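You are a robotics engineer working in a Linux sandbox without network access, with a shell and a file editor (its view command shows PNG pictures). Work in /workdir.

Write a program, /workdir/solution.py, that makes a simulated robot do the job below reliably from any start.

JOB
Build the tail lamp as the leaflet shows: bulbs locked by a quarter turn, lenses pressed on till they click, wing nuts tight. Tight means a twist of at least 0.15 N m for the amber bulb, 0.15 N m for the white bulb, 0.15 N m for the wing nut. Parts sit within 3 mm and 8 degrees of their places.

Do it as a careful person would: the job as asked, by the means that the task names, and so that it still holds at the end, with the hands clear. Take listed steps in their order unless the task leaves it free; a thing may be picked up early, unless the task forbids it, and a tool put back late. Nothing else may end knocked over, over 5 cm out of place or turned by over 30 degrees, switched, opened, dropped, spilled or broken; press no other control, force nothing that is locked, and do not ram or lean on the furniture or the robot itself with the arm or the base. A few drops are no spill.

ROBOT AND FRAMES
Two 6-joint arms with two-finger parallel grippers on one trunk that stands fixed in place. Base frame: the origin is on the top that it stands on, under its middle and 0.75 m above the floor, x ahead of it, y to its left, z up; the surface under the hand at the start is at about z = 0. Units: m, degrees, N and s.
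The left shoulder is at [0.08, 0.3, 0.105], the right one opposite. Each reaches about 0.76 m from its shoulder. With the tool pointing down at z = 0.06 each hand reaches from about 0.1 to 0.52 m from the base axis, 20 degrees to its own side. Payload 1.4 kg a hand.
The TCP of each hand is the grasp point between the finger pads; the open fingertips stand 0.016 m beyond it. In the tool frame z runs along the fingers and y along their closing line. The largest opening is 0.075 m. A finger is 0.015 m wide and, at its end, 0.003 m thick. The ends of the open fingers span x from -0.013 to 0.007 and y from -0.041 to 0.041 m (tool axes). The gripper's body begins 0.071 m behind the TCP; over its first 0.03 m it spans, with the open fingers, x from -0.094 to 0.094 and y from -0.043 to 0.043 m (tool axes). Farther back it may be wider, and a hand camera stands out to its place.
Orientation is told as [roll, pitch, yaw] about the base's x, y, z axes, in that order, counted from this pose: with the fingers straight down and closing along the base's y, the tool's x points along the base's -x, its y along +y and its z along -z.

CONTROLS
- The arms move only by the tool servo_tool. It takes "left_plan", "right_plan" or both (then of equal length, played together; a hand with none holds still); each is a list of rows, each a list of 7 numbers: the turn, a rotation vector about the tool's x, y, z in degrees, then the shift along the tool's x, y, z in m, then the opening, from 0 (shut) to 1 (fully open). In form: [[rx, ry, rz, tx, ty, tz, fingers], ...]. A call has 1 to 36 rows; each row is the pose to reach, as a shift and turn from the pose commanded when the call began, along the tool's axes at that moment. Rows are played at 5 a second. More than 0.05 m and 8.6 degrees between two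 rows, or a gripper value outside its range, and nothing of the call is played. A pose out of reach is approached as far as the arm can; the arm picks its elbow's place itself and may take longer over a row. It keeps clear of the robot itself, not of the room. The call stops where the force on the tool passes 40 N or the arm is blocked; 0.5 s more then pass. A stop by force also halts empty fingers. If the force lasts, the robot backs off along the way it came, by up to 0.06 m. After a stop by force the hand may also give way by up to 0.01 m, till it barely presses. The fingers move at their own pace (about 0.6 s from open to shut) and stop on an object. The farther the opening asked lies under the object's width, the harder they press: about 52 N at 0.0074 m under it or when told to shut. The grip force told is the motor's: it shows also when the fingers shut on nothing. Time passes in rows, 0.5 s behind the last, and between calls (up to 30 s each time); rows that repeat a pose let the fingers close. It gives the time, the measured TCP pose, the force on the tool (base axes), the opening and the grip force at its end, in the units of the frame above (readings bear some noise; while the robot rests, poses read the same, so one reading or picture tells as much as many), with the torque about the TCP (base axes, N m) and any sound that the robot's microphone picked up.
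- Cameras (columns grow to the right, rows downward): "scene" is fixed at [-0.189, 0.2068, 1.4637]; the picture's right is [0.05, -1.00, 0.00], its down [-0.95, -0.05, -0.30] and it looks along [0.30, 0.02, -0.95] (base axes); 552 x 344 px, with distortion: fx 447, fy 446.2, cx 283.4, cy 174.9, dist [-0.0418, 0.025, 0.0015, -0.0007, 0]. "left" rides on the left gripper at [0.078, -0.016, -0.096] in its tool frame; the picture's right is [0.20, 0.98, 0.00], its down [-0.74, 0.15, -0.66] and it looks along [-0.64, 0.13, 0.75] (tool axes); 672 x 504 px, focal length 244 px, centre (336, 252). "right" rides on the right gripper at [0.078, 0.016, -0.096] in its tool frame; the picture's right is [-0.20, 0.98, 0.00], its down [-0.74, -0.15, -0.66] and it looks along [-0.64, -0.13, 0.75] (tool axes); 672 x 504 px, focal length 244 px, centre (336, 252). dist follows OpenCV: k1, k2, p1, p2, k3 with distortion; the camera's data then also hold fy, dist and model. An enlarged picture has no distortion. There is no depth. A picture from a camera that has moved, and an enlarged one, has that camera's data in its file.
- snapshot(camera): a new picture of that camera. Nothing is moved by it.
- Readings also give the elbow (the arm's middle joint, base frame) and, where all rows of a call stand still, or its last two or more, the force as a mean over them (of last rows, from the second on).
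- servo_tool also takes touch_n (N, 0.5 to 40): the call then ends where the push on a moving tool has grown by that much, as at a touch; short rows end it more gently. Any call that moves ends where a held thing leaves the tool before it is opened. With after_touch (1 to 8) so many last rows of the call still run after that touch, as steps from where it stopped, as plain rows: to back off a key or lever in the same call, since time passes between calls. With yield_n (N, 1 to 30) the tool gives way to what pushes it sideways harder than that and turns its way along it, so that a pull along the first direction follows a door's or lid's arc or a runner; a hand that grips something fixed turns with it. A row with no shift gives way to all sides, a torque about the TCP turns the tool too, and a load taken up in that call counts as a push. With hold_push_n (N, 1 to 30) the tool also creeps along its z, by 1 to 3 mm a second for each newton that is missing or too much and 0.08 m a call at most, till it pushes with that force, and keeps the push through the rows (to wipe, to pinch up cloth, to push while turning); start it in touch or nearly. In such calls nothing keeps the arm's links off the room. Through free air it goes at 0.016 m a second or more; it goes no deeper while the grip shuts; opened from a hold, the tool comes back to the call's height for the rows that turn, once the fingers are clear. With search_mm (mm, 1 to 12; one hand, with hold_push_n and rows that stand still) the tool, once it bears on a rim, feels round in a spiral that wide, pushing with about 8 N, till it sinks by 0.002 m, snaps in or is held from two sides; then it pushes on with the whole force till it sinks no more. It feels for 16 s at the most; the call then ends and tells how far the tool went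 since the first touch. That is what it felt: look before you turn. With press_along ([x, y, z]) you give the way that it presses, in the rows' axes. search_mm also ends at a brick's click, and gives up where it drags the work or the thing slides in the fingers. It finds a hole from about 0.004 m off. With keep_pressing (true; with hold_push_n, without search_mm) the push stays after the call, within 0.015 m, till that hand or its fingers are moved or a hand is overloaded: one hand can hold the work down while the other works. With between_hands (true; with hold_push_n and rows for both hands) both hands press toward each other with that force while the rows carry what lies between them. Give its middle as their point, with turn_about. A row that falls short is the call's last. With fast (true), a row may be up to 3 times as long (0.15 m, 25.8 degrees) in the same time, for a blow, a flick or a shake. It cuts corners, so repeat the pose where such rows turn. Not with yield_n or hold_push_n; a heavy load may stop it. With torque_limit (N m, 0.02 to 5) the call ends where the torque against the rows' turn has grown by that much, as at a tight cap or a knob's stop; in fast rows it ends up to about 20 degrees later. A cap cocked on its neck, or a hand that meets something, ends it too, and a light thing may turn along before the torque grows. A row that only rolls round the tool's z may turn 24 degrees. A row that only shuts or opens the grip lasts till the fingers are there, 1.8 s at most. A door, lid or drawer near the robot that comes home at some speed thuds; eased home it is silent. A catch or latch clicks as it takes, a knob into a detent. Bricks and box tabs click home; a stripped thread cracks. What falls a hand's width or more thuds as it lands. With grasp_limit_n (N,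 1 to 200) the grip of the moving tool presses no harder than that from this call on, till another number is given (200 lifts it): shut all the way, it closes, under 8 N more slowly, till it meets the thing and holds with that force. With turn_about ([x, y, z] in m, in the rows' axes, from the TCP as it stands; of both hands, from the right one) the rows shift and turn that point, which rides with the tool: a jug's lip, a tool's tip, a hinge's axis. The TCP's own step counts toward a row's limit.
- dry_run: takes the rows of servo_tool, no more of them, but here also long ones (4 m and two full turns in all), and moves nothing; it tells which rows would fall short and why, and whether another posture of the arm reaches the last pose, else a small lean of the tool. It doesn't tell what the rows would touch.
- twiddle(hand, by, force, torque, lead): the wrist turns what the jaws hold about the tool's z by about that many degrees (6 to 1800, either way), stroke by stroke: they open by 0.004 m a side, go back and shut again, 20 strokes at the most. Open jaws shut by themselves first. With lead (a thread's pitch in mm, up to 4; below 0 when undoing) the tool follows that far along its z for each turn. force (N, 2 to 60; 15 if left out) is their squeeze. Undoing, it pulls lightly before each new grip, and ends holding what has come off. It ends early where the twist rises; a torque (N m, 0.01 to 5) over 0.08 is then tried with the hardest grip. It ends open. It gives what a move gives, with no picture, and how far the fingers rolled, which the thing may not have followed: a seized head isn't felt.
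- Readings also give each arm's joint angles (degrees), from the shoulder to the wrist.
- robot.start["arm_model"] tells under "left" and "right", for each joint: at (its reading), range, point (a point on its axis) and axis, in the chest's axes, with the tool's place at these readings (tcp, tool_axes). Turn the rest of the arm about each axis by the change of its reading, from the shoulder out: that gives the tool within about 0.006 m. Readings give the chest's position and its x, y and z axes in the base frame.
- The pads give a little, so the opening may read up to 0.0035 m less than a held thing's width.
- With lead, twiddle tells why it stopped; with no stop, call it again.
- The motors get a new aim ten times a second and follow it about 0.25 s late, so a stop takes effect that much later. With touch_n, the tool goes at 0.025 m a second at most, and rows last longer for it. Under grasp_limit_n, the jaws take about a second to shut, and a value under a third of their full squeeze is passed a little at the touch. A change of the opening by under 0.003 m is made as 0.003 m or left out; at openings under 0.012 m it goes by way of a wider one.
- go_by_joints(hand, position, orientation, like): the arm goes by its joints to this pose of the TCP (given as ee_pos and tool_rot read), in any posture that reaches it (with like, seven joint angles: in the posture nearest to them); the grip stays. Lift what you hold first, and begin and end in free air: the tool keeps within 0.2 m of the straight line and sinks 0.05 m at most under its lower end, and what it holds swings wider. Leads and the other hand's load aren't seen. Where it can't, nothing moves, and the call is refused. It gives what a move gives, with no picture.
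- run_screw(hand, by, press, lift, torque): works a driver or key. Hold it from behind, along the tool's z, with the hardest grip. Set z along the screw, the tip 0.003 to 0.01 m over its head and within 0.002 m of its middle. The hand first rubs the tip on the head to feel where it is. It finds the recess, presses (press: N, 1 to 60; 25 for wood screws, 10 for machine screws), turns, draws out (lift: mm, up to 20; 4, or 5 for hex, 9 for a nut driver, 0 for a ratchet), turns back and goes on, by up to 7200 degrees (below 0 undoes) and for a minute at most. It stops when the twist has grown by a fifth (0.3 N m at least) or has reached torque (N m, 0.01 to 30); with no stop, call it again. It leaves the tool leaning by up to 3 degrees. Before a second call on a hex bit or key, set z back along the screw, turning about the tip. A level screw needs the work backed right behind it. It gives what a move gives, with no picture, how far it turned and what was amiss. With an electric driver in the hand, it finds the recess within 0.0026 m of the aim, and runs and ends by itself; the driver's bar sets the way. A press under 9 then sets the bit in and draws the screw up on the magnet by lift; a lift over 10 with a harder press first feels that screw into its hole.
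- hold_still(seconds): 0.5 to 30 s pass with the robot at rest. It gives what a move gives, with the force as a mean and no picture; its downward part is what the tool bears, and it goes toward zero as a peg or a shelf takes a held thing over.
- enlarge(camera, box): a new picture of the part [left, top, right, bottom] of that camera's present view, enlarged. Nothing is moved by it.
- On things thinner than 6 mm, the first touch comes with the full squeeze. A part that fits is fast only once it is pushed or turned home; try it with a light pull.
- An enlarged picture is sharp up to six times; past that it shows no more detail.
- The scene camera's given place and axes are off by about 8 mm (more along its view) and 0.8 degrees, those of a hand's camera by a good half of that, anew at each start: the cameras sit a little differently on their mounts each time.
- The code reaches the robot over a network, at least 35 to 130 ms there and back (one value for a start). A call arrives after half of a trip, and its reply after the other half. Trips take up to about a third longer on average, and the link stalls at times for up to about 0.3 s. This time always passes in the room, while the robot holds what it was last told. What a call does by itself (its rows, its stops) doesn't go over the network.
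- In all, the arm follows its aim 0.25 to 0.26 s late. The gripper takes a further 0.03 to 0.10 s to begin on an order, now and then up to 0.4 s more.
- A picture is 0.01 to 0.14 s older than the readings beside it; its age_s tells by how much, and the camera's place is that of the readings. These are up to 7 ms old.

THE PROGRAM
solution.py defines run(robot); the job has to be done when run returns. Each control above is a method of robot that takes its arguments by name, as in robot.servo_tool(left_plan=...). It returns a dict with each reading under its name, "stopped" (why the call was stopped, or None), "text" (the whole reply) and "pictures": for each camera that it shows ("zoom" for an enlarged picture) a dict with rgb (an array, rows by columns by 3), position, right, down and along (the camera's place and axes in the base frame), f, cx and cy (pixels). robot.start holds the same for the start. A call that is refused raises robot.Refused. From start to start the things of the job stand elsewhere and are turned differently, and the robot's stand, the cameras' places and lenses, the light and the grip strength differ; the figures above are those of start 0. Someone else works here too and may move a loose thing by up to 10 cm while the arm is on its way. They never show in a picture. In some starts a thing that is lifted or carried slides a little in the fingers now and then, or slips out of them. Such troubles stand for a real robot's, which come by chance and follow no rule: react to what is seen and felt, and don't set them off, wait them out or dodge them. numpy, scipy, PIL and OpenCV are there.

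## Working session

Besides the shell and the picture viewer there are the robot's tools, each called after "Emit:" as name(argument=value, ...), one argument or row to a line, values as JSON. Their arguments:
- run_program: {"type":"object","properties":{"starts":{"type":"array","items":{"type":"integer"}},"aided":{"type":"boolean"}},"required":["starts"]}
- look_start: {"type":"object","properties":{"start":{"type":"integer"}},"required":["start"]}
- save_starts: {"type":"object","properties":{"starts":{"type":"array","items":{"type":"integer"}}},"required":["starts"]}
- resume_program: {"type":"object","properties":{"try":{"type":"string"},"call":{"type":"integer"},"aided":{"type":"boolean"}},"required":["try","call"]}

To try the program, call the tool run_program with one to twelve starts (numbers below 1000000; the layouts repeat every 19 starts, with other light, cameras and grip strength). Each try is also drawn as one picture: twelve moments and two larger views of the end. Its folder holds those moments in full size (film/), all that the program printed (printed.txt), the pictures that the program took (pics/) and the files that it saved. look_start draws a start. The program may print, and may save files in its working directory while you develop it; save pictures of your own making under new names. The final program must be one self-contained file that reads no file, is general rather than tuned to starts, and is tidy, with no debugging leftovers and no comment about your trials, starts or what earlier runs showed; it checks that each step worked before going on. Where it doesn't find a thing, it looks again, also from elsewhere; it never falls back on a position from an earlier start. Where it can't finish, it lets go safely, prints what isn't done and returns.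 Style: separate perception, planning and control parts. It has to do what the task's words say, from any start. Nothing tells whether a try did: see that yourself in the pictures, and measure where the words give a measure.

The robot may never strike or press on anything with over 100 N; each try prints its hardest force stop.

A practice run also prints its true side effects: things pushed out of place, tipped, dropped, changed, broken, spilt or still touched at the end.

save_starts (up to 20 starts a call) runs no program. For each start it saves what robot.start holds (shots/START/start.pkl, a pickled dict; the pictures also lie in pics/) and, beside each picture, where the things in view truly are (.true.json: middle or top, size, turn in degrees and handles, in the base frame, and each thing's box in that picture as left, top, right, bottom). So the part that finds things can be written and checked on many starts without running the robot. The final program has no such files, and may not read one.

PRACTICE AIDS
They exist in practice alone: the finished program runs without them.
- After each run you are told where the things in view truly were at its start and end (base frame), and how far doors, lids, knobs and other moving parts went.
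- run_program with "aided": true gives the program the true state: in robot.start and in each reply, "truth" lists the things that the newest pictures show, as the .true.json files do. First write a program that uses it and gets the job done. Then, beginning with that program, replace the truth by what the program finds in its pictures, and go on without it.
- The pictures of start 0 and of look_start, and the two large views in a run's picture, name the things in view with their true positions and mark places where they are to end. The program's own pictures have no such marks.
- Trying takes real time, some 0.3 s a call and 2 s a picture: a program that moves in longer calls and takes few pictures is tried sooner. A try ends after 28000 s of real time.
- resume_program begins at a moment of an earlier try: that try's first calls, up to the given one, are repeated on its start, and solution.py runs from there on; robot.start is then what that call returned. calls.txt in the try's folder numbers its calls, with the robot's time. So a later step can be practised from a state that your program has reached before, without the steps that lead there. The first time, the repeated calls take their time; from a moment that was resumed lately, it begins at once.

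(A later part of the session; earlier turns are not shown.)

```bash
cd /workdir && cat src/f_calibration.py src/h_charts.py src/i_scout.py; cat exp/h.py; cat t52.py
```

```text
# ======================================================================================
# Perception: where the arms, their cameras and the housing truly are
# ======================================================================================

def weight_torques(q):
    """Rough torques of the arm's own weight on its joints."""
    T, points, axes = chain(q)
    masses = [(points[1:3].mean(0), 1.3, 2), (points[2:4].mean(0), 0.9, 3), (points[4], 0.85, 4),
              (apply(T, (-0.04, 0, -0.09)), 0.7, 6)]
    return sum((np.cross(at - points, -9.81 * mass * EZ) * axes).sum(1) * (np.arange(6) < carried_by)
               for at, mass, carried_by in masses)


class Calibration:
    """Estimates the errors of both arms and the robot's place in the housing's frame.

    An arm has 20 unknowns: joint offsets, sag per N m, the tilt of its foot and a step of its camera mount.
    The last three unknowns are the x, y and yaw of the robot's base.
    """

    OFFSET, SAG, TILT, CAMERA = slice(0, 6), slice(6, 12), slice(12, 14), slice(14, 20)
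    USUAL = np.r_[np.zeros(6), np.array([0, 0.03, 0.01, 0.42, 0.4, 0]) * DEG, 0, -0.9 * DEG, np.zeros(6)]
    SPREAD = np.r_[np.array([1.5, 1.2, 1.2, 1.8, 2.2, 3.0]) * DEG, np.array([0.01, 0.04, 0.05, 0.15, 0.2, 0.01]) * DEG,
                   0.3 * DEG, 0.6 * DEG, [0.4 * DEG] * 3, [4.5 * MM] * 3]
    PLAY = np.array([0.35, 0.05, 0.03, 0.05, 0.12, 0.11])
    SCATTER = np.r_[[0.15 * DEG] * 3, [0.7 * MM] * 3]

    def __init__(self, feet):
        self.feet = feet
        self.prior = np.r_[self.USUAL, self.USUAL, np.zeros(3)]
        self.spread = np.r_[self.SPREAD, self.SPREAD, 0.015, 0.015, 3 * DEG]
        self.x = self.prior.copy()
        self.covariance = np.diag(self.spread ** 2)
        self.sightings, self.fingertips = [], {}

    @staticmethod
    def span(side):
        return slice(20 * SIDES.index(side), 20 * SIDES.index(side) + 20)

    def of(self, side, part):
        return self.x[self.span(side)][part]

    @property
    def base(self):
        return flat(*self.x[40:])

    def start_from(self, base):
        self.sightings = []
        self.prior[40:] = *base[:2, 3], yaw_of(base)
        self.x = self.prior.copy()
        self.solve()

    def foot(self, side):
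        return self.base @ pose(self.feet[side], rot(np.r_[self.of(side, self.TILT), 0]))

    def fixed_blocks(self):
        """The robot's trunk and the feet of its arms."""
        return ([piece.placed(self.base) for piece in ROBOT_BLOCKS]
                + [piece.placed(self.foot(side)) for side in SIDES for piece in FOOT_BLOCKS])

    def mount(self, side):
        return nudged(MOUNT[side], self.of(side, self.CAMERA))

    def joint_error(self, side, q):
        return self.of(side, self.OFFSET) + self.of(side, self.SAG) * weight_torques(q)

    def true_joints(self, side, reading, aim):
        return reading + self.joint_error(side, reading) - self.PLAY * np.clip(aim - reading, -1.2 * DEG, 1.2 * DEG)

    def camera(self, side, reading, aim):
        """The camera's pose and its steps per unknown."""
        q, foot, mount = self.true_joints(side, reading, aim), self.foot(side), self.mount(side)
        tool = foot @ chain(q)[0]
        camera = tool @ mount
        joints = np.kron(np.eye(2), foot[:3, :3]) @ jacobian(q, mount[:3, 3])
        level = self.base[:3, :2].T
        tilts = np.c_[level, np.cross(level, camera[:3, 3] - foot[:3, 3])].T
        J = np.zeros((6, len(self.x)))
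        J[:, self.span(side)] = np.c_[joints, joints * weight_torques(reading), tilts, np.kron(np.eye(2), tool[:3, :3])]
        J[3, 40] = J[4, 41] = 1
        J[:, 42] = np.r_[EZ, np.cross(EZ, camera[:3, 3] - self.base[:3, 3])]
        return camera, J

    def doubt(self, side, reading, aim):
        """The steps by which the camera may be off."""
        J = self.camera(side, reading, aim)[1]
        return np.linalg.cholesky(J @ self.covariance @ J.T + np.diag(2 * self.SCATTER) ** 2)

    def add_sighting(self, side, reading, aim, camera, information):
        """Takes in a camera pose that was measured against the housing."""
        covariance = np.linalg.inv(information + np.eye(6)) + np.diag(self.SCATTER ** 2)
        self.sightings.append((side, reading, aim, camera, np.linalg.inv(covariance)))
        self.solve()

    def add_fingertips(self, side, mount, information):
        """Takes in a camera mount that was measured against the fingers."""
        floor = np.diag(np.r_[[0.3 * DEG] * 3, [0.3 * MM] * 3] ** 2)
        self.fingertips[side] = mount, np.linalg.inv(np.linalg.inv(information + np.eye(6)) + floor)
        self.solve()

    def residuals(self):
        for side, reading, aim, seen, weight in self.sightings:
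            camera, J = self.camera(side, reading, aim)
            yield difference(seen, camera), J, weight
        for side, (mount, weight) in self.fingertips.items():
            J = np.zeros((6, len(self.x)))
            J[:, self.span(side)][:, self.CAMERA] = np.eye(6)
            yield difference(mount, self.mount(side)), J, weight

    def solve(self):
        for robust in (False, True, True) if len(self.sightings) < 20 else (True,):
            A, b = np.diag(self.spread ** -2.0), (self.prior - self.x) / self.spread ** 2
            for error, J, weight in self.residuals():
                weight = weight / (1 + robust * error @ weight @ error / 25)
                A += J.T @ weight @ J
                b += J.T @ weight @ error
            self.covariance = np.linalg.inv(A)
            self.x += self.covariance @ b


# ======================================================================================
# Perception: finding things by their colours in wide pictures
# ======================================================================================

# Each tint's shade against the table's: the mean and the spread of the three measures, and how unusual it is.
TINTS = {
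    "table": ((0, 0, -0.03), (0.07, 0.04, 0.12), 0.0), "dark": ((0.41, 0.12, -0.3), (0.12, 0.06, 0.1), 0.5),
    "grey": ((0.32, 0.1, -0.04), (0.09, 0.05, 0.07), 0.5), "white": ((0.29, 0.12, 0.1), (0.08, 0.06, 0.04), 0.5),
    "wood": ((0.69, -0.15, -0.08), (0.1, 0.08, 0.1), 0.5), "amber": ((1.3, -0.7, -0.1), (0.3, 0.3, 0.12), 1.5),
    "yellow": ((0.52, -0.75, 0.05), (0.12, 0.2, 0.08), 1.5), "red": ((2.4, 0, -0.38), (0.55, 0.1, 0.12), 1.5),
    "other": ((0, 0, 0), (9, 9, 9), 7.0),
}
# How much each tint speaks for a material.
SUPPORT = {
    "table": {"table": 1}, "dark": {"dark": 1}, "brass": {"dark": 1, "wood": 1, "yellow": 1}, "wood": {"wood": 1},
    "yellow": {"yellow": 1}, "amber": {"amber": 1, "yellow": 0.5, "wood": 0.2}, "red": {"red": 1},
    "white": {"white": 1, "grey": 0.5}, "rubber": {"grey": 1, "white": 0.7},
    "steel": {"grey": 1, "white": 1, "dark": 0.6}, "frosted": {"grey": 1, "white": 1},
    "paper": {"white": 1, "grey": 1, "wood": 0.6, "dark": 0.6, "amber": 0.6, "yellow": 0.6, "red": 0.6},
}
SUPPORT = np.array([[SUPPORT.get(material, {}).get(tint, 0) for tint in TINTS] for material in COLOURS], np.float32)


def table_shade(views):
    """The shade of the table in one camera's pictures: the commonest greenish one below it."""
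    shades = np.vstack([shade(view.rgb[::8, ::8])[steepness(view)[::8, ::8] > 0.6] for view in views])
    green = shades[(shades[:, 0] < -0.02) & (shades[:, 1] < -0.08) & (shades[:, 2] > 1.65)]
    return np.median(green if len(green) > 100 else shades, 0)


def steepness(view):
    """For each pixel, the sine of the angle by which it looks down."""
    x, y = ((np.arange(size, dtype=np.float32) - centre) / view.focal for size, centre in zip(view.size, view.centre))
    right, down, along = view.pose[2, :3].astype(np.float32)
    return -(right * x + down * y[:, None] + along) / np.sqrt(1 + x ** 2 + y[:, None] ** 2)


class Sight:
    """A wide picture as tints, with the weight of each pixel and the height below which known things hide it."""

    def __init__(self, view, table, robot):
        self.view = view
        offset = shade(cv2.GaussianBlur(np.float32(view.rgb), (3, 3), 0.6)) - table
        misfit = [(((offset - np.float32(mean)) / np.float32(spread)) ** 2).sum(-1) / 2 + unusual
                  for mean, spread, unusual in TINTS.values()]
        self.tints = np.argmin(misfit, 0).astype(np.uint8)
        self.weight = np.float32(steepness(view) - 0.35).clip(0) * ~view.cover(robot + view.near_things(), 6)
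        self.unexplained = self.hidden = None

    def merit(self, T, solids, scene):
        """How much of a body's outline the picture shows well."""
        columns, rows = np.round(Outline(self.view, T, solids, scene, 4).pixels).astype(int).T
        return self.weight[rows, columns].sum()

    def explain(self, scene):
        """Lets what known things account for pass as bare table."""
        self.unexplained, self.hidden = self.tints.copy(), np.full(self.tints.shape, -1, np.float32)
        solids = [(apply(T, solid.points)[:, 2].max(), T, solid) for T, some in scene for solid in some if solid.radius]
        accounted = np.zeros(self.tints.shape, np.uint8)
        for top, T, solid in sorted(solids, key=lambda entry: entry[0]):
            self.view.paint(self.hidden, T, solid, top, 3)
            self.view.paint(accounted, T, solid, solid.material, 3)
        self.unexplained[SUPPORT[accounted, self.tints] > 0.4] = 0

    def lay_on(self, origin, cell, shape):
        """Tints and weights on a level grid."""
        view = self.view
        lens = np.array([(view.focal, 0, view.centre[0]), (0, view.focal, view.centre[1]), (0, 0, 1)])
        mapping = lens @ view.pose[:3, :3].T @ np.c_[EY * cell, EX * cell, origin - view.pose[:3, 3]]
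        tints, weight, hidden = (cv2.warpPerspective(image, mapping, shape[::-1],
                                                     flags=cv2.INTER_NEAREST | cv2.WARP_INVERSE_MAP)
                                 for image in (self.unexplained, self.weight, self.hidden))
        return tints, weight * (hidden < origin[2] + 0.002)


def pattern(T, solids, cell, count=200):
    """Points on the lower part of a body as seen from above, and round it: x, y, z, material and weight."""
    points = np.vstack([apply(T, solid.points) for solid in solids])
    margin = 4 * cell
    xs, ys = (np.arange(low - margin, high + margin, cell / 2) for low, high in zip(points.min(0), points.max(0)[:2]))
    grid = np.stack(np.meshgrid(xs, ys, indexing="ij"), -1)
    eye = EZ * 20
    rays = (np.c_[grid.reshape(-1, 2), np.zeros(grid[..., 0].size)] - eye) @ T[:3, :3]
    solids = [solid for solid in solids if solid.radius]
    depths = np.array([solid.depth_along(apply(inv(T), eye), rays) for solid in solids]).reshape(-1, *grid.shape[:2])
    materials = np.array([solid.material for solid in solids])[depths.argmin(0)]
    heights = eye[2] * (1 - depths.min(0))
    inside = np.isfinite(heights)
    away, nearest = distance_transform_edt(~inside, cell / 2, return_indices=True)
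    table = np.dstack([grid, heights[tuple(nearest)], materials[tuple(nearest)]])
    low = table[..., 2] < 0.07
    rows, random = [], np.random.default_rng(0)
    for where, sign in ((inside, 1), ((away > 1.2 * cell) & (away < margin), -1)):
        chosen = random.permutation(table[where & low])[:count]
        rows.append(np.c_[chosen, np.full(len(chosen), sign / len(chosen))])
    return np.vstack(rows)


class Chart:
    """What some sights show of a stretch of the table: at each height, the share of each tint in each cell."""

    def __init__(self, sights, scene, corners, cell, margin=0.0):
        self.sights, self.cell, self.layers = sights, cell, {}
        self.low = np.min(corners, 0) - margin
        self.shape = tuple(np.ceil((np.max(corners, 0) + margin - self.low) / cell).astype(int) + 1)
        self.within = np.zeros(self.shape, np.uint8)
        cv2.fillConvexPoly(self.within, np.round((corners - self.low)[:, ::-1] / cell).astype(np.int32), 1)
        for sight in sights:
            sight.explain(scene)

    def layer(self, height):
        if height not in self.layers:
            votes = np.zeros((len(TINTS), self.shape[0] * self.shape[1]), np.float32)
            for sight in self.sights:
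                tints, weight = sight.lay_on(np.r_[self.low, height], self.cell, self.shape)
                votes[tints.ravel(), np.arange(tints.size)] += weight.ravel()
            self.layers[height] = (votes / (votes.sum(0) + 0.02)).reshape(-1, *self.shape)
        return self.layers[height]

    def table_top(self):
        """The corners of the table, as far as it was seen."""
        bare = cv2.erode((self.layer(0.0)[0] > 0.6).astype(np.uint8) * self.within, np.ones((5, 5), np.uint8))
        cells = np.argwhere(bare)
        if len(cells) < 100:
            raise Trouble("the table was not seen")
        return self.low + self.cell * cells[ConvexHull(cells, qhull_options="QJ").vertices]

    def support(self, height, material, inside):
        """How much speaks for a material in each cell; round a thing, how much speaks against its ending there."""
        tints = SUPPORT[material] if inside else (SUPPORT[material] + 1 - SUPPORT[MATERIAL["table"]]) / 2
        return np.tensordot(tints, self.layer(height), 1)

    def match(self, solids, rest, yaws):
        """How well a body matches at best, in the given rest and turned by one of the yaws, and its pose there."""
        points = pattern(rest, solids, self.cell)
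        pad, level = int(norm(points[:, :2]).max() / self.cell) + 2, 2 * self.cell
        keys = [(round(z / level) * level, int(material), weight > 0) for z, material, weight in points[:, 2:]]
        support = {key: np.pad(self.support(*key), pad) for key in set(keys)}
        best = (-1.0, rest)
        for yaw in yaws:
            total = self.within.astype(np.float32) * 2 - 2
            cells = np.round(apply(flat(0, 0, yaw), points[:, :3])[:, :2] / self.cell).astype(int) + pad
            for (i, j), key, weight in zip(cells, keys, points[:, 4]):
                cv2.scaleAdd(support[key][i:i + self.shape[0], j:j + self.shape[1]], weight, total, total)
            if total.max() > best[0]:
                at = self.low + self.cell * np.array(np.unravel_index(total.argmax(), self.shape))
                best = (float(total.max()), flat(*at, yaw) @ rest)
        return best

    def find(self, kind):
        """The best match of a kind in any of its rests."""
        matches = []
        for rest in kind.rests:
            period = kind.period(rest)
            yaws = np.linspace(0, period, int(period * (kind.reach + 0.01) / (2 * self.cell)) + 1, endpoint=False)
            matches.append(self.match(kind.front or kind.looks(rest), rest, yaws))
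        return max(matches, key=lambda match: match[0])


# ======================================================================================
# Perception: what stands on the table
# ======================================================================================

# The plainest things are looked for first, since what is found no longer misleads the search for the rest.
< truncated lines 287-333 >
...)
        for _ in range(3):
            guesses.append(Chart(sights, [(T, HOUSING) for T in guesses], top, self.COARSE).find(LAMP)[1])
        for guess in guesses:
            if self.calibrate(shots, inv(guess)):
                chart = Chart(sights, [], square((0, 0), 0.005), self.FINE, 0.2)
                as_it_is, turned = (chart.match(CABLE, np.eye(4), [yaw])[0] for yaw in (0, np.pi))
                return as_it_is >= turned or self.calibrate(shots, flat(0, 0, np.pi) @ self.calibration.base)
        return False

    def calibrate(self, shots, base):
        """Measures the housing in each shot, the clearest first; tells whether enough of them showed it."""
        self.calibration.start_from(base)
        left = list(shots)
        for least in (self.SURE, self.SURE, self.FOUND):
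            self.aim(left)
            shown = [(len(Outline(shot.view, np.eye(4), HOUSING, [], 5).points), shot) for shot in left]
            for count, shot in sorted(shown, key=lambda entry: -entry[0]):
                self.aim([shot])
                if count > 60 and self.eyes.anchor(copy.copy(shot.arm), shot.view, least):
                    left.remove(shot)
        self.aim(shots)
        return len(shots) - len(left) >= 4

    def confirm(self, sights, thing):
        """Fits a thing in the sights that show it best and moves it there; gives how well it fits."""
        kind, middle, solids, scene = thing.kind, thing.middle, thing.kind.looks(thing.pose), self.bench.scene(thing)
        merits = np.array([sight.merit(thing.pose, solids, scene) for sight in sights])
        shift = 3.5 * MM + kind.reach / 60
        steps = freedom((0, 0, min(0.008 / kind.reach, kind.period(thing.pose))), (shift, shift, 0))
        fits = [fit_outline([sights[index].view], thing.pose, solids, scene, steps, middle)
                for index in np.argsort(-merits)[:4] if merits[index] > 0]
        good = [fit for fit in fits if fit.score > self.FOUND]
        if good:
            step = np.average([fit.step for fit in good], 0, [(fit.count * fit.score) ** 2 for fit in good])
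            thing.pose = nudged(pose(middle), step) @ pose(-middle) @ thing.pose
        scores = sorted(fit.score * min(1, fit.count / 12) for fit in fits)[-2:]
        return np.mean(scores) if scores else 0.0

    def look_for(self, kind, sights, corners):
        """Adds the best further thing of a kind that the sights show between the corners, if there is one."""
        cell, tried = self.COARSE if kind is LEAFLET else self.FINE, []
        while len(tried) < 4 and not (tried and tried[-1][0] > self.SURE):
            scene = self.bench.scene() + [(thing.pose, kind.looks(thing.pose)) for _, thing in tried]
            match, T = Chart(sights, scene, corners, cell, min(kind.reach, 0.1)).find(kind)
            if match < 0.1:
                break
            thing = Thing(kind, T)
            tried.append((self.confirm(sights, thing), thing))
        score, thing = max(tried, key=lambda entry: entry[0], default=(0, None))
        if score < (self.SURE if kind is LEAFLET else self.FOUND):
            return None
        self.bench.things.append(thing)
        return thing

    def review(self, shot, point):
        """Measures the things round a point anew; takes those off the bench that are gone, and gives them."""
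        self.eyes.anchor(shot.arm, shot.view, self.SURE)
        sight, gone = self.sight(shot), []
        for thing in self.bench.things[1:]:
            near = not thing.fitted and thing.kind is not LEAFLET and norm(thing.middle - point) < 0.22
            if near and sight.merit(thing.pose, thing.kind.looks(thing.pose), self.bench.scene(thing)) > 6:
                if self.confirm([sight], thing) < self.GONE and thing.kind.grasps:
                    gone.append(thing)
        self.bench.things = [thing for thing in self.bench.things if thing not in gone]
        return gone

    def missing(self):
        left = list(STOCK)
        for thing in self.bench.things:
            if thing.kind in left:
                left.remove(thing.kind)
        return left

    def take_stock(self, shots):
        """Finds all that is not yet known, and keeps the rest of what is not bare table as clutter."""
        sights = [self.sight(shot) for shot in shots]
        if self.bench.top is None:
            self.bench.top = Chart(sights, self.bench.scene(), self.surroundings(), self.COARSE).table_top()
        for kind in [LEAFLET] + STOCK:
            if kind in self.missing():
                self.look_for(kind, sights, self.bench.top if kind.grasps else self.top_near((0, 0), 0.36))
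        self.bench.clutter = self.patches(Chart(sights, self.bench.scene(), self.bench.top, self.FINE, 0.05)) + self.walls()

    def patches(self, chart):
        places = np.dstack([chart.low + chart.cell * np.indices(chart.shape).transpose(1, 2, 0), np.zeros(chart.shape)])
        known = [piece.placed(thing.pose) for thing in self.bench.things for piece in thing.kind.blocks]
        cells = np.min([piece.distance(places) for piece in known + self.calibration.fixed_blocks()], 0) > 0.02
        found = [Patch(chart.within == 0, chart.low, chart.cell, 0.05)]
        for seen_at, height in ((0.006, 0.025), (0.03, 0.06), (0.06, 0.1), (0.1, 0.27)):
            cells &= (chart.layer(seen_at)[1:].sum(0) > 0.7) & (chart.within > 0)
            cells = cv2.morphologyEx(cells.astype(np.uint8), cv2.MORPH_OPEN, np.ones((3, 3), np.uint8)) > 0
            if cells.any():
                found.append(Patch(cells, chart.low, chart.cell, height))
        return found

    def walls(self):
        """Beyond the long far edges of the table there may be a wall."""
        found = []
        for a, b in zip(self.bench.top, np.roll(self.bench.top, -1, 0)):
            edge = flat(*(a + b) / 2, np.arctan2(a[0] - b[0], b[1] - a[1]))
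            if norm(b - a) > 0.3 and edge[:3, 0] @ self.calibration.base[:3, 0] > 0.5:
                found.append(block(0.2, 1.5, 0, 1.0, 0.21).placed(edge))
        return found
import pickle,time,io,base64,zlib,traceback,re
np.set_printoptions(precision=2,suppress=True,linewidth=200)
K6=np.array([57.3]*3+[1e3]*3)
OUT=open('out.txt','w')
ALLK={k.name:k for k in STOCK+[LAMP]}
class Tap:
    n=0;clock=0;last=None;use={};truth=[]
    def __init__(s,robot): s.r=robot;s.start=robot.start;s.Refused=robot.Refused
    def __getattr__(s,name):
        f=getattr(s.r,name)
        def call(**kw):
            Tap.n+=1;t=time.time()
            try: r=f(**kw)
            except s.Refused as e: P('   << REFUSED',name,str(e)[:300]);raise
            u=Tap.use.setdefault(name,[0,0,0]);u[0]+=1;u[1]+=time.time()-t;u[2]+=min(30,r.get('clock',Tap.clock)-Tap.clock);Tap.clock=r.get('clock',Tap.clock);Tap.last=r
            if 'truth' in r and name in('snapshot','enlarge'): Tap.truth=r['truth']
            extra=[l for l in r.get('text','').split('\n') if name not in('snapshot','enlarge') and l.strip() and ('out of reach' in l or not re.match(r'\s*(left|right|chest|clock|truth)',l))]
            if extra or r.get('stopped'): P('   <<',name,' | '.join(extra)[:300])
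            return r
        return call
def P(*a): print(f'{Tap.n:4d} {Tap.clock:6.1f}',*a,file=OUT,flush=True)
def D6(T,G=np.eye(4)): return difference(T,G)*K6
def _globals():
    g={}
    for k in ALLK.values():
        g['k'+k.name]=k
        for i,gr in enumerate(k.grasps): g[f'g{k.name}{i}']=gr
    for c in(Calibration,Arm,Bench,Thing,Load,Block,Solid,Grasp,Patch): g['c'+c.__name__]=c
    return g
def dump(job,name):
    ids={id(v):k for k,v in _globals().items()};ids[id(job.eyes.robot)]='robot'
    class Pk(pickle.Pickler):
        def persistent_id(s,o): return ids.get(id(o))
    b=io.BytesIO();Pk(b).dump(dict(n=Tap.n,cal=job.calibration.__dict__,bench={k:([(type(c).__name__,{a:(np.float16(x) if a=='aside' else x) for a,x in c.__dict__.items()}) for c in v] if k=='clutter' else v) for k,v in job.bench.__dict__.items()},arms={h:{k:v for k,v in a.__dict__.items() if k!='calibration'} for h,a in job.arms.items()},working=job.hands.working,todo=len(job.to_do),table=job.scout.table))
    open(f'ck_{Tap.n:04d}_{name}.bin','wb').write(zlib.compress(b.getvalue()));import resource;P('CHECKPOINT',name,'rss',resource.getrusage(0).ru_maxrss//1024)
def restore(job,blob):
    g=_globals();g['robot']=job.eyes.robot
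    class Up(pickle.Unpickler):
        def persistent_load(s,k): return g[k]
    d=Up(io.BytesIO(zlib.decompress(base64.b64decode(blob)))).load();cl=[]
    for n,v in d['bench']['clutter']:
        c=g['c'+n].__new__(g['c'+n]);c.__dict__.update({a:(np.float64(x) if a=='aside' else x) for a,x in v.items()});cl.append(c)
    d['bench']['clutter']=cl
    Tap.n=d['n'];job.calibration.__dict__.update(d['cal']);job.bench.__dict__.update(d['bench']);job.hands.working=d['working'];job.to_do=SEATS[len(SEATS)-d['todo']:];job.scout.table=d['table']
    for h,a in job.arms.items(): a.__dict__.update(d['arms'][h])
REC=[]
def skey(so):
    if so is PALM: return 'PALM'
    for k,f in FINGERS.items():
        if so is f: return f'FINGERS[{k}]'
    for n,k in ALLK.items():
        if so is k.solids: return f'ALLK[{n!r}].solids'
        if so is k.standing_solids: return f'ALLK[{n!r}].standing_solids'
    return '[]'
_fit=fit_outline;DRAW=[False]
def fit_outline(views,T,solids,scene,steps,pivot=None,reaches=None,**kw):
    f=_fit(views,T,solids,scene,steps,pivot,reaches,**kw)
    if DRAW[0]:
        name=next((k.name.replace(' ','_') for k in ALLK.values() if solids is k.solids or solids is k.standing_solids),'other')
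        v=views[0];P('     fit',name,f.count,round(f.score,2),f.step*K6)
        REC.append(dict(n=Tap.n,name=name,cam=v.pose.copy(),f=v.focal,c=v.centre,grip=[(a,skey(b)) for a,b in v.gripper],T=T,solids=skey(solids),scene=[(a,skey(b)) for a,b in scene],steps=steps,pivot=pivot,out=f.pose,score=f.score))
        cv2.imwrite(f'r{Tap.n:04d}.jpg',v.rgb.astype(np.uint8)[...,::-1],[1,94])
    return f
def state(arm,tag=''):
    P('  ST',tag,arm.side[0],'tcp',np.round(arm.tool[:3,3]*1e3,1),'w',round(arm.width*1e3,1),'slack',np.round(arm.slack/DEG,1),'F',arm.force,'T',arm.torque,*(['load',np.round(D6(arm.tool@arm.load.pose),1)] if arm.load else []))
def brief(x):
    if isinstance(x,Arm): return x.side
    if isinstance(x,(Thing,Seat)): return x.kind.name+(str(np.round(x.middle*1e3).astype(int)) if isinstance(x,Thing) else f' y{x.y}')
    if isinstance(x,Kind): return x.name
    if isinstance(x,Hop): return f'HOP {brief(x.part)} {x.arm.side} g{[g is x.grasp for g in x.part.kind.grasps].index(True)} final={x.final} cost {x.cost:.1f} to {np.round(D6(x.target))} q {np.round(x.arm.joints_for(x.start)/DEG)}'
    if isinstance(x,Shove): return f'SHOVE {brief(x.part)} {x.arm.side} {np.round(x.way*1e3)} q {np.round(x.arm.joints_for(x.start)/DEG)}'
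    if isinstance(x,(bool,np.bool_,str,int)) or x is None: return str(x)
    if isinstance(x,(float,np.floating)): return f'{x:.4g}'
    if isinstance(x,np.ndarray) and x.shape==(6,): return str(x*K6)
    if isinstance(x,np.ndarray) and x.shape==(4,4): return str(np.round(D6(x),1))
    if isinstance(x,(tuple,list)) and len(x)<5: return '('+' '.join(map(brief,x))+')'
    return '.'
def trace(cls,*names,st=False,pre=False):
    for name in names:
        def wrap_(f,name=name):
            def g(*a,**k):
                if pre: P('>>',name,*map(brief,a[1:]))
                try: r=f(*a,**k)
                except Trouble as e: P('  !!',name,e);raise
                if not pre or r is not None: P('  ',name,*(map(brief,a[1:]) if not pre and name!='next_move' else ()),'->',brief(r))
                if st: state(a[0] if isinstance(a[0],Arm) else a[1] if isinstance(a[1],Arm) else a[1].arm,name)
                return r
            return g
        setattr(cls,name,wrap_(getattr(cls,name)))
trace(Job,'fill','examine','search','search_everywhere','perform','fasten','reconsider','recover',pre=True);trace(Planner,'next_move');trace(Scout,'review','look_for','find_housing');trace(Eyes,'inspect','measure_heading')
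trace(Hands,'close_on','come_down','put_down','sink','push','back_off','shove',st=True);trace(Arm,'settle');trace(Fitter,'line_up','goes_in','resists',st=True);trace(Fitter,'stroke','snaps_home','press_seal','press_lens')
_fill=Job.fill
def fill(job,seat):
    DRAW[0]=True;dump(job,f'seat{len(SEATS)-len(job.to_do)}');_fill(job,seat)
Job.fill=fill
_ts=Scout.take_stock
def take_stock(s,shots):
    d=DRAW[0];DRAW[0]=False;_ts(s,shots);DRAW[0]=d
Scout.take_stock=take_stock
_Job=Job;_run=run
def experiment(job):
    if not CK: job.survey()
    job.assemble();print('BUILT')
def run(robot):
    job=Job(Tap(robot));t0=time.time();c0=time.process_time()
    try:
        if CK: restore(job,CK)
        experiment(job)
    except Trouble as e: P('STOPPED',e);print('STOPPED',e,len(job.to_do))
    except Exception: P(traceback.format_exc());print(traceback.format_exc()[-120:])
    try: job.withdraw()
    except Exception: P(traceback.format_exc())
    import resource;P('END rss',resource.getrusage(0).ru_maxrss//1024,'real',round(time.time()-t0),'cpu',round(time.process_time()-c0),{k:np.round(v).tolist() for k,v in Tap.use.items()});pickle.dump(REC,open('rec.pkl','wb'))
from t50 import *
from scipy.optimize import least_squares
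def parts(X):
    c,r,p,a=balls(X);sh=np.linspace(0,1,7)[:,None]
    fore=p[:,2:3]+sh*(p[:,3:4]-p[:,2:3])
    extra=np.concatenate([fore,p[:,4:5],p[:,4:5]+.045*a[:,4:5]],1)
    own=np.array([Space.leeway(type('S',(),dict(guarded=guarded_balls('left' if x[6]>0 else 'right',x[7]),offset=0,ride=staticmethod(Space.ride)))(),x[None,:6])[0] for x in X])
    oth=block(0.016, 0.086, -0.05, 0.046).distance(np.concatenate([c,extra],1)-X[:,None,8:11]*(1,-1,1))
    return np.concatenate([c,extra],1),r,own,oth
def dists(x,P):
    c,r,own,oth=P;R=np.c_[r,np.tile(np.r_[[x[7]]*6,x[8],x[9],x[10]],(len(r),1))]
    A=np.array([x[2],0,x[3]]);U=unit(np.array([x[4],0,1]));s=np.maximum((c-A)@U,0)
    mast=norm(c-A-s[...,None]*U)-x[5]
    foot=post(x[0],-.05,x[1],x=x[6]).distance(c)
    return np.stack([mast,foot,oth],-1)-R[...,None]
PB,PO=parts(B),parts(OK);keep=PB[2]>.012;print(keep.sum());PB=tuple(v[keep] for v in PB)
x=np.array([.03,.05,0,.05,-.3,.01,0,.06,.06,.06,.06]);x0=x.copy()
for tau in(.003,.0005):
    def f(x):
        sm=lambda d:(lambda m:m-tau*np.log(np.exp(-(d-m[:,None,None])/tau).sum((1,2))))(d.min((1,2)))
        return np.r_[sm(dists(x,PB))/.003,np.minimum(sm(dists(x,PO)),0)/.003,(x-x0)/.1]
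    x=least_squares(f,x,loss='soft_l1',max_nfev=40).x;d=dists(x,PB);r=d.min((1,2))
    print(tau,np.percentile(r,[0,1,5,25,50,75,95,99,100])*1e3)
print(x*1e3);k=d.reshape(len(d),-1).argmin(1);print(np.bincount(k,minlength=d[0].size).reshape(d[0].shape).T)
Bk=B[keep]
for j in np.argsort(-r)[:14]: print(np.round(Bk[j,:6]/DEG),Bk[j,6:8],round(r[j]*1e3,1),k[j]//3,k[j]%3,np.round((chain(Bk[j,:6])[0][:3,3]+Bk[j,8:])*1e3))
```

```bash
cd /workdir && sed -n 1,55p src/i_scout.py; cat t50.py; cat mk.py; cat ck.py | head -50
```

```text
# ======================================================================================
# Perception: what stands on the table
# ======================================================================================

# The plainest things are looked for first, since what is found no longer misleads the search for the rest.
STOCK = [GUARD, HOLDER, SEAL_REST, SEAL, LEAFLET, AMBER_LENS, RED_LENS, WHITE_LENS, REFLECTOR, REFLECTOR, REFLECTOR,
         AMBER_BULB, WHITE_BULB, WHITE_BULB, NUT, NUT]


@dataclass(eq=False)
class Shot:
    """A wide picture, and the two arms as they stood."""
    arm: object
    other: object
    view: View


class Scout:
    """Finds the housing, the other things and the unknown clutter in wide pictures, and finds things again."""

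    FINE, COARSE = 0.003, 0.006
    GONE, FOUND, SURE = 0.35, 0.55, 0.75

    def __init__(self, bench, calibration, eyes):
        self.bench, self.calibration, self.eyes = bench, calibration, eyes
        self.table = {}

    def shoot(self, arm, other):
        return Shot(copy.copy(arm), copy.copy(other), self.eyes.view(arm))

    def aim(self, shots):
        for shot in shots:
            shot.view.pose = self.calibration.camera(shot.arm.side, shot.arm.reading, shot.arm.aim)[0]

    def sight(self, shot):
        blocks = self.calibration.fixed_blocks() + arm_blocks(shot.other) + arm_blocks(shot.arm)[:1]
        return Sight(shot.view, self.table[shot.arm.side], [(np.eye(4), [piece.solid() for piece in blocks])])

    def surroundings(self):
        return apply(self.calibration.base, [(-0.1, -0.85, 0), (0.85, -0.85, 0), (0.85, 0.85, 0), (-0.1, 0.85, 0)])[:, :2]

    def top_near(self, point, reach):
        corners = cv2.intersectConvexConvex(np.float32(self.bench.top), np.float32(square(point, reach)))[1]
        return square(point, reach) if corners is None or len(corners) < 3 else corners[:, 0].astype(float)

    def find_housing(self, shots):
        """Sets the world's frame on the housing, with its cable toward -y; tells whether it was found."""
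        self.calibration.start_from(np.eye(4))
        self.aim(shots)
        self.table = {side: table_shade([shot.view for shot in shots if shot.arm.side == side]) for side in SIDES}
        sights, guesses = [self.sight(shot) for shot in shots], []
        top = Chart(sights, [], self.surroundings(), self.COARSE).table_top()
        for _ in range(3):
from t41 import *
D2=[]
for f in glob.glob('runs/037_start*/dry.pkl'):
    o,feet=pickle.load(open(f,'rb'));print(feet);D2+=[(*x,feet[x[0]]) for x in o]
print(collections.Counter((parse(t)[1],(parse(t)[0] or 99)<8) for _,_,_,t,_ in D2))
B=[];OK=[]
for side,op,qs,t,ft in D2:
    k,why=parse(t);s=1 if side=='left' else -1;qs=qs.astype(float)
    if k and k>7 and 'body' in why:
        m=float(re.search(r'short by ([\d.]+) m',t)[1]);step=norm(np.diff(chain(qs[k-1:k+1])[0][:,:3,3],axis=0))[0]
        B.append(np.r_[qs[k]+(qs[k-1]-qs[k])*min(1,m/step),s,op,ft])
    elif k is None: OK.append(np.r_[qs[25],s,op,ft])
B=np.array(B);OK=np.array(OK)
def balls(X):
    T,p,a=chain(X[:,:6]);out=[]
    g=np.array([guarded_balls('left' if s>0 else 'right',op) for s,op in X[:,6:8]])
    c=g[...,:3]@T[:,:3,:3].transpose(0,2,1)+T[:,None,:3,3]+X[:,None,8:11]
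    return c,g[...,3],p+X[:,None,8:11],a
if __name__=='__main__':
    print(len(B),len(OK))
    c,r,p,a=balls(B)
    d=norm(c[...,:2])-r;k=d.argmin(1);z=c[np.arange(len(c)),k,2];ang=np.arctan2(c[np.arange(len(c)),k,1],c[np.arange(len(c)),k,0])
    grid([scatter(z*1e3,d.min(1)*1e3,k,'z vs d'),scatter(ang/DEG,d.min(1)*1e3,z,'angle vs d'),scatter(norm(p[:,4,:2]-B[:,8:10])*1e3,d.min(1)*1e3,z,'wrist radius vs d')],3)
"""python3 mk.py [exp/x.py] [RUN_startS ckname]: builds the logged program, optionally with a checkpoint."""
import sys,glob,base64,build
ck=None;a=sys.argv[1:];ex=[x for x in a if x.endswith('.py')];a=[x for x in a if x not in ex]
if a:
    f=sorted(glob.glob(glob.glob(f'runs/{a[0]}*')[0]+f'/ck_*{a[1]}.bin'))[-1];print(f);ck=base64.b64encode(open(f,'rb').read()).decode()
s=build.build('exp/h.py',*ex)+f'\nCK={ck!r}\n'
compile(s,'solution.py','exec');open('solution.py','w').write(s)
"""load a checkpoint offline: cal,bench,arms,planner=load_ck(run,start,seat)"""
from of import *
import zlib,io,glob
ALLK={k.name:k for k in STOCK+[LAMP]}
def load_ck(run,s,seat):
    g={}
    for k in ALLK.values():
        g['k'+k.name]=k
        for i,gr in enumerate(k.grasps): g[f'g{k.name}{i}']=gr
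    for c in(Calibration,Arm,Bench,Thing,Load,Block,Solid,Grasp,Patch): g['c'+c.__name__]=c
    g['robot']=None
    class Up(pickle.Unpickler):
        def persistent_load(s,k): return g[k]
    f=glob.glob(f'/workdir/runs/{run}_start{s}/ck_*_seat{seat}.bin')[0]
    d=Up(io.BytesIO(zlib.decompress(open(f,'rb').read()))).load();cl=[]
    for n,v in d['bench']['clutter']:
        c=g['c'+n].__new__(g['c'+n]);c.__dict__.update({a:(np.float64(x) if a=='aside' else x) for a,x in v.items()});cl.append(c)
    d['bench']['clutter']=cl
    cal=Calibration(FEET);cal.__dict__.update(d['cal']);bench=Bench();bench.__dict__.update(d['bench']);arms={}
    for h in SIDES:
        a=Arm.__new__(Arm);a.__dict__.update(d['arms'][h]);a.calibration=cal;arms[h]=a
    return cal,bench,arms,Planner(bench,cal,arms)
def things(cal,bench):
    for t in bench.things: print(f'{t.kind.name:12s}',np.round(t.middle*1e3),'base',np.round(apply(inv(cal.base),t.middle)*1e3),'yaw',round(yaw_of(t.pose)/DEG),'F'*t.fitted)
if __name__=='__main__':
    ims=[]
    for a in sys.argv[2:]:
        s,seat=a.split(':');cal,bench,arms,pl=load_ck(sys.argv[1],s,seat);things(cal,bench);ims.append(plot(cal,bench,.002))
    grid(ims,2)
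```

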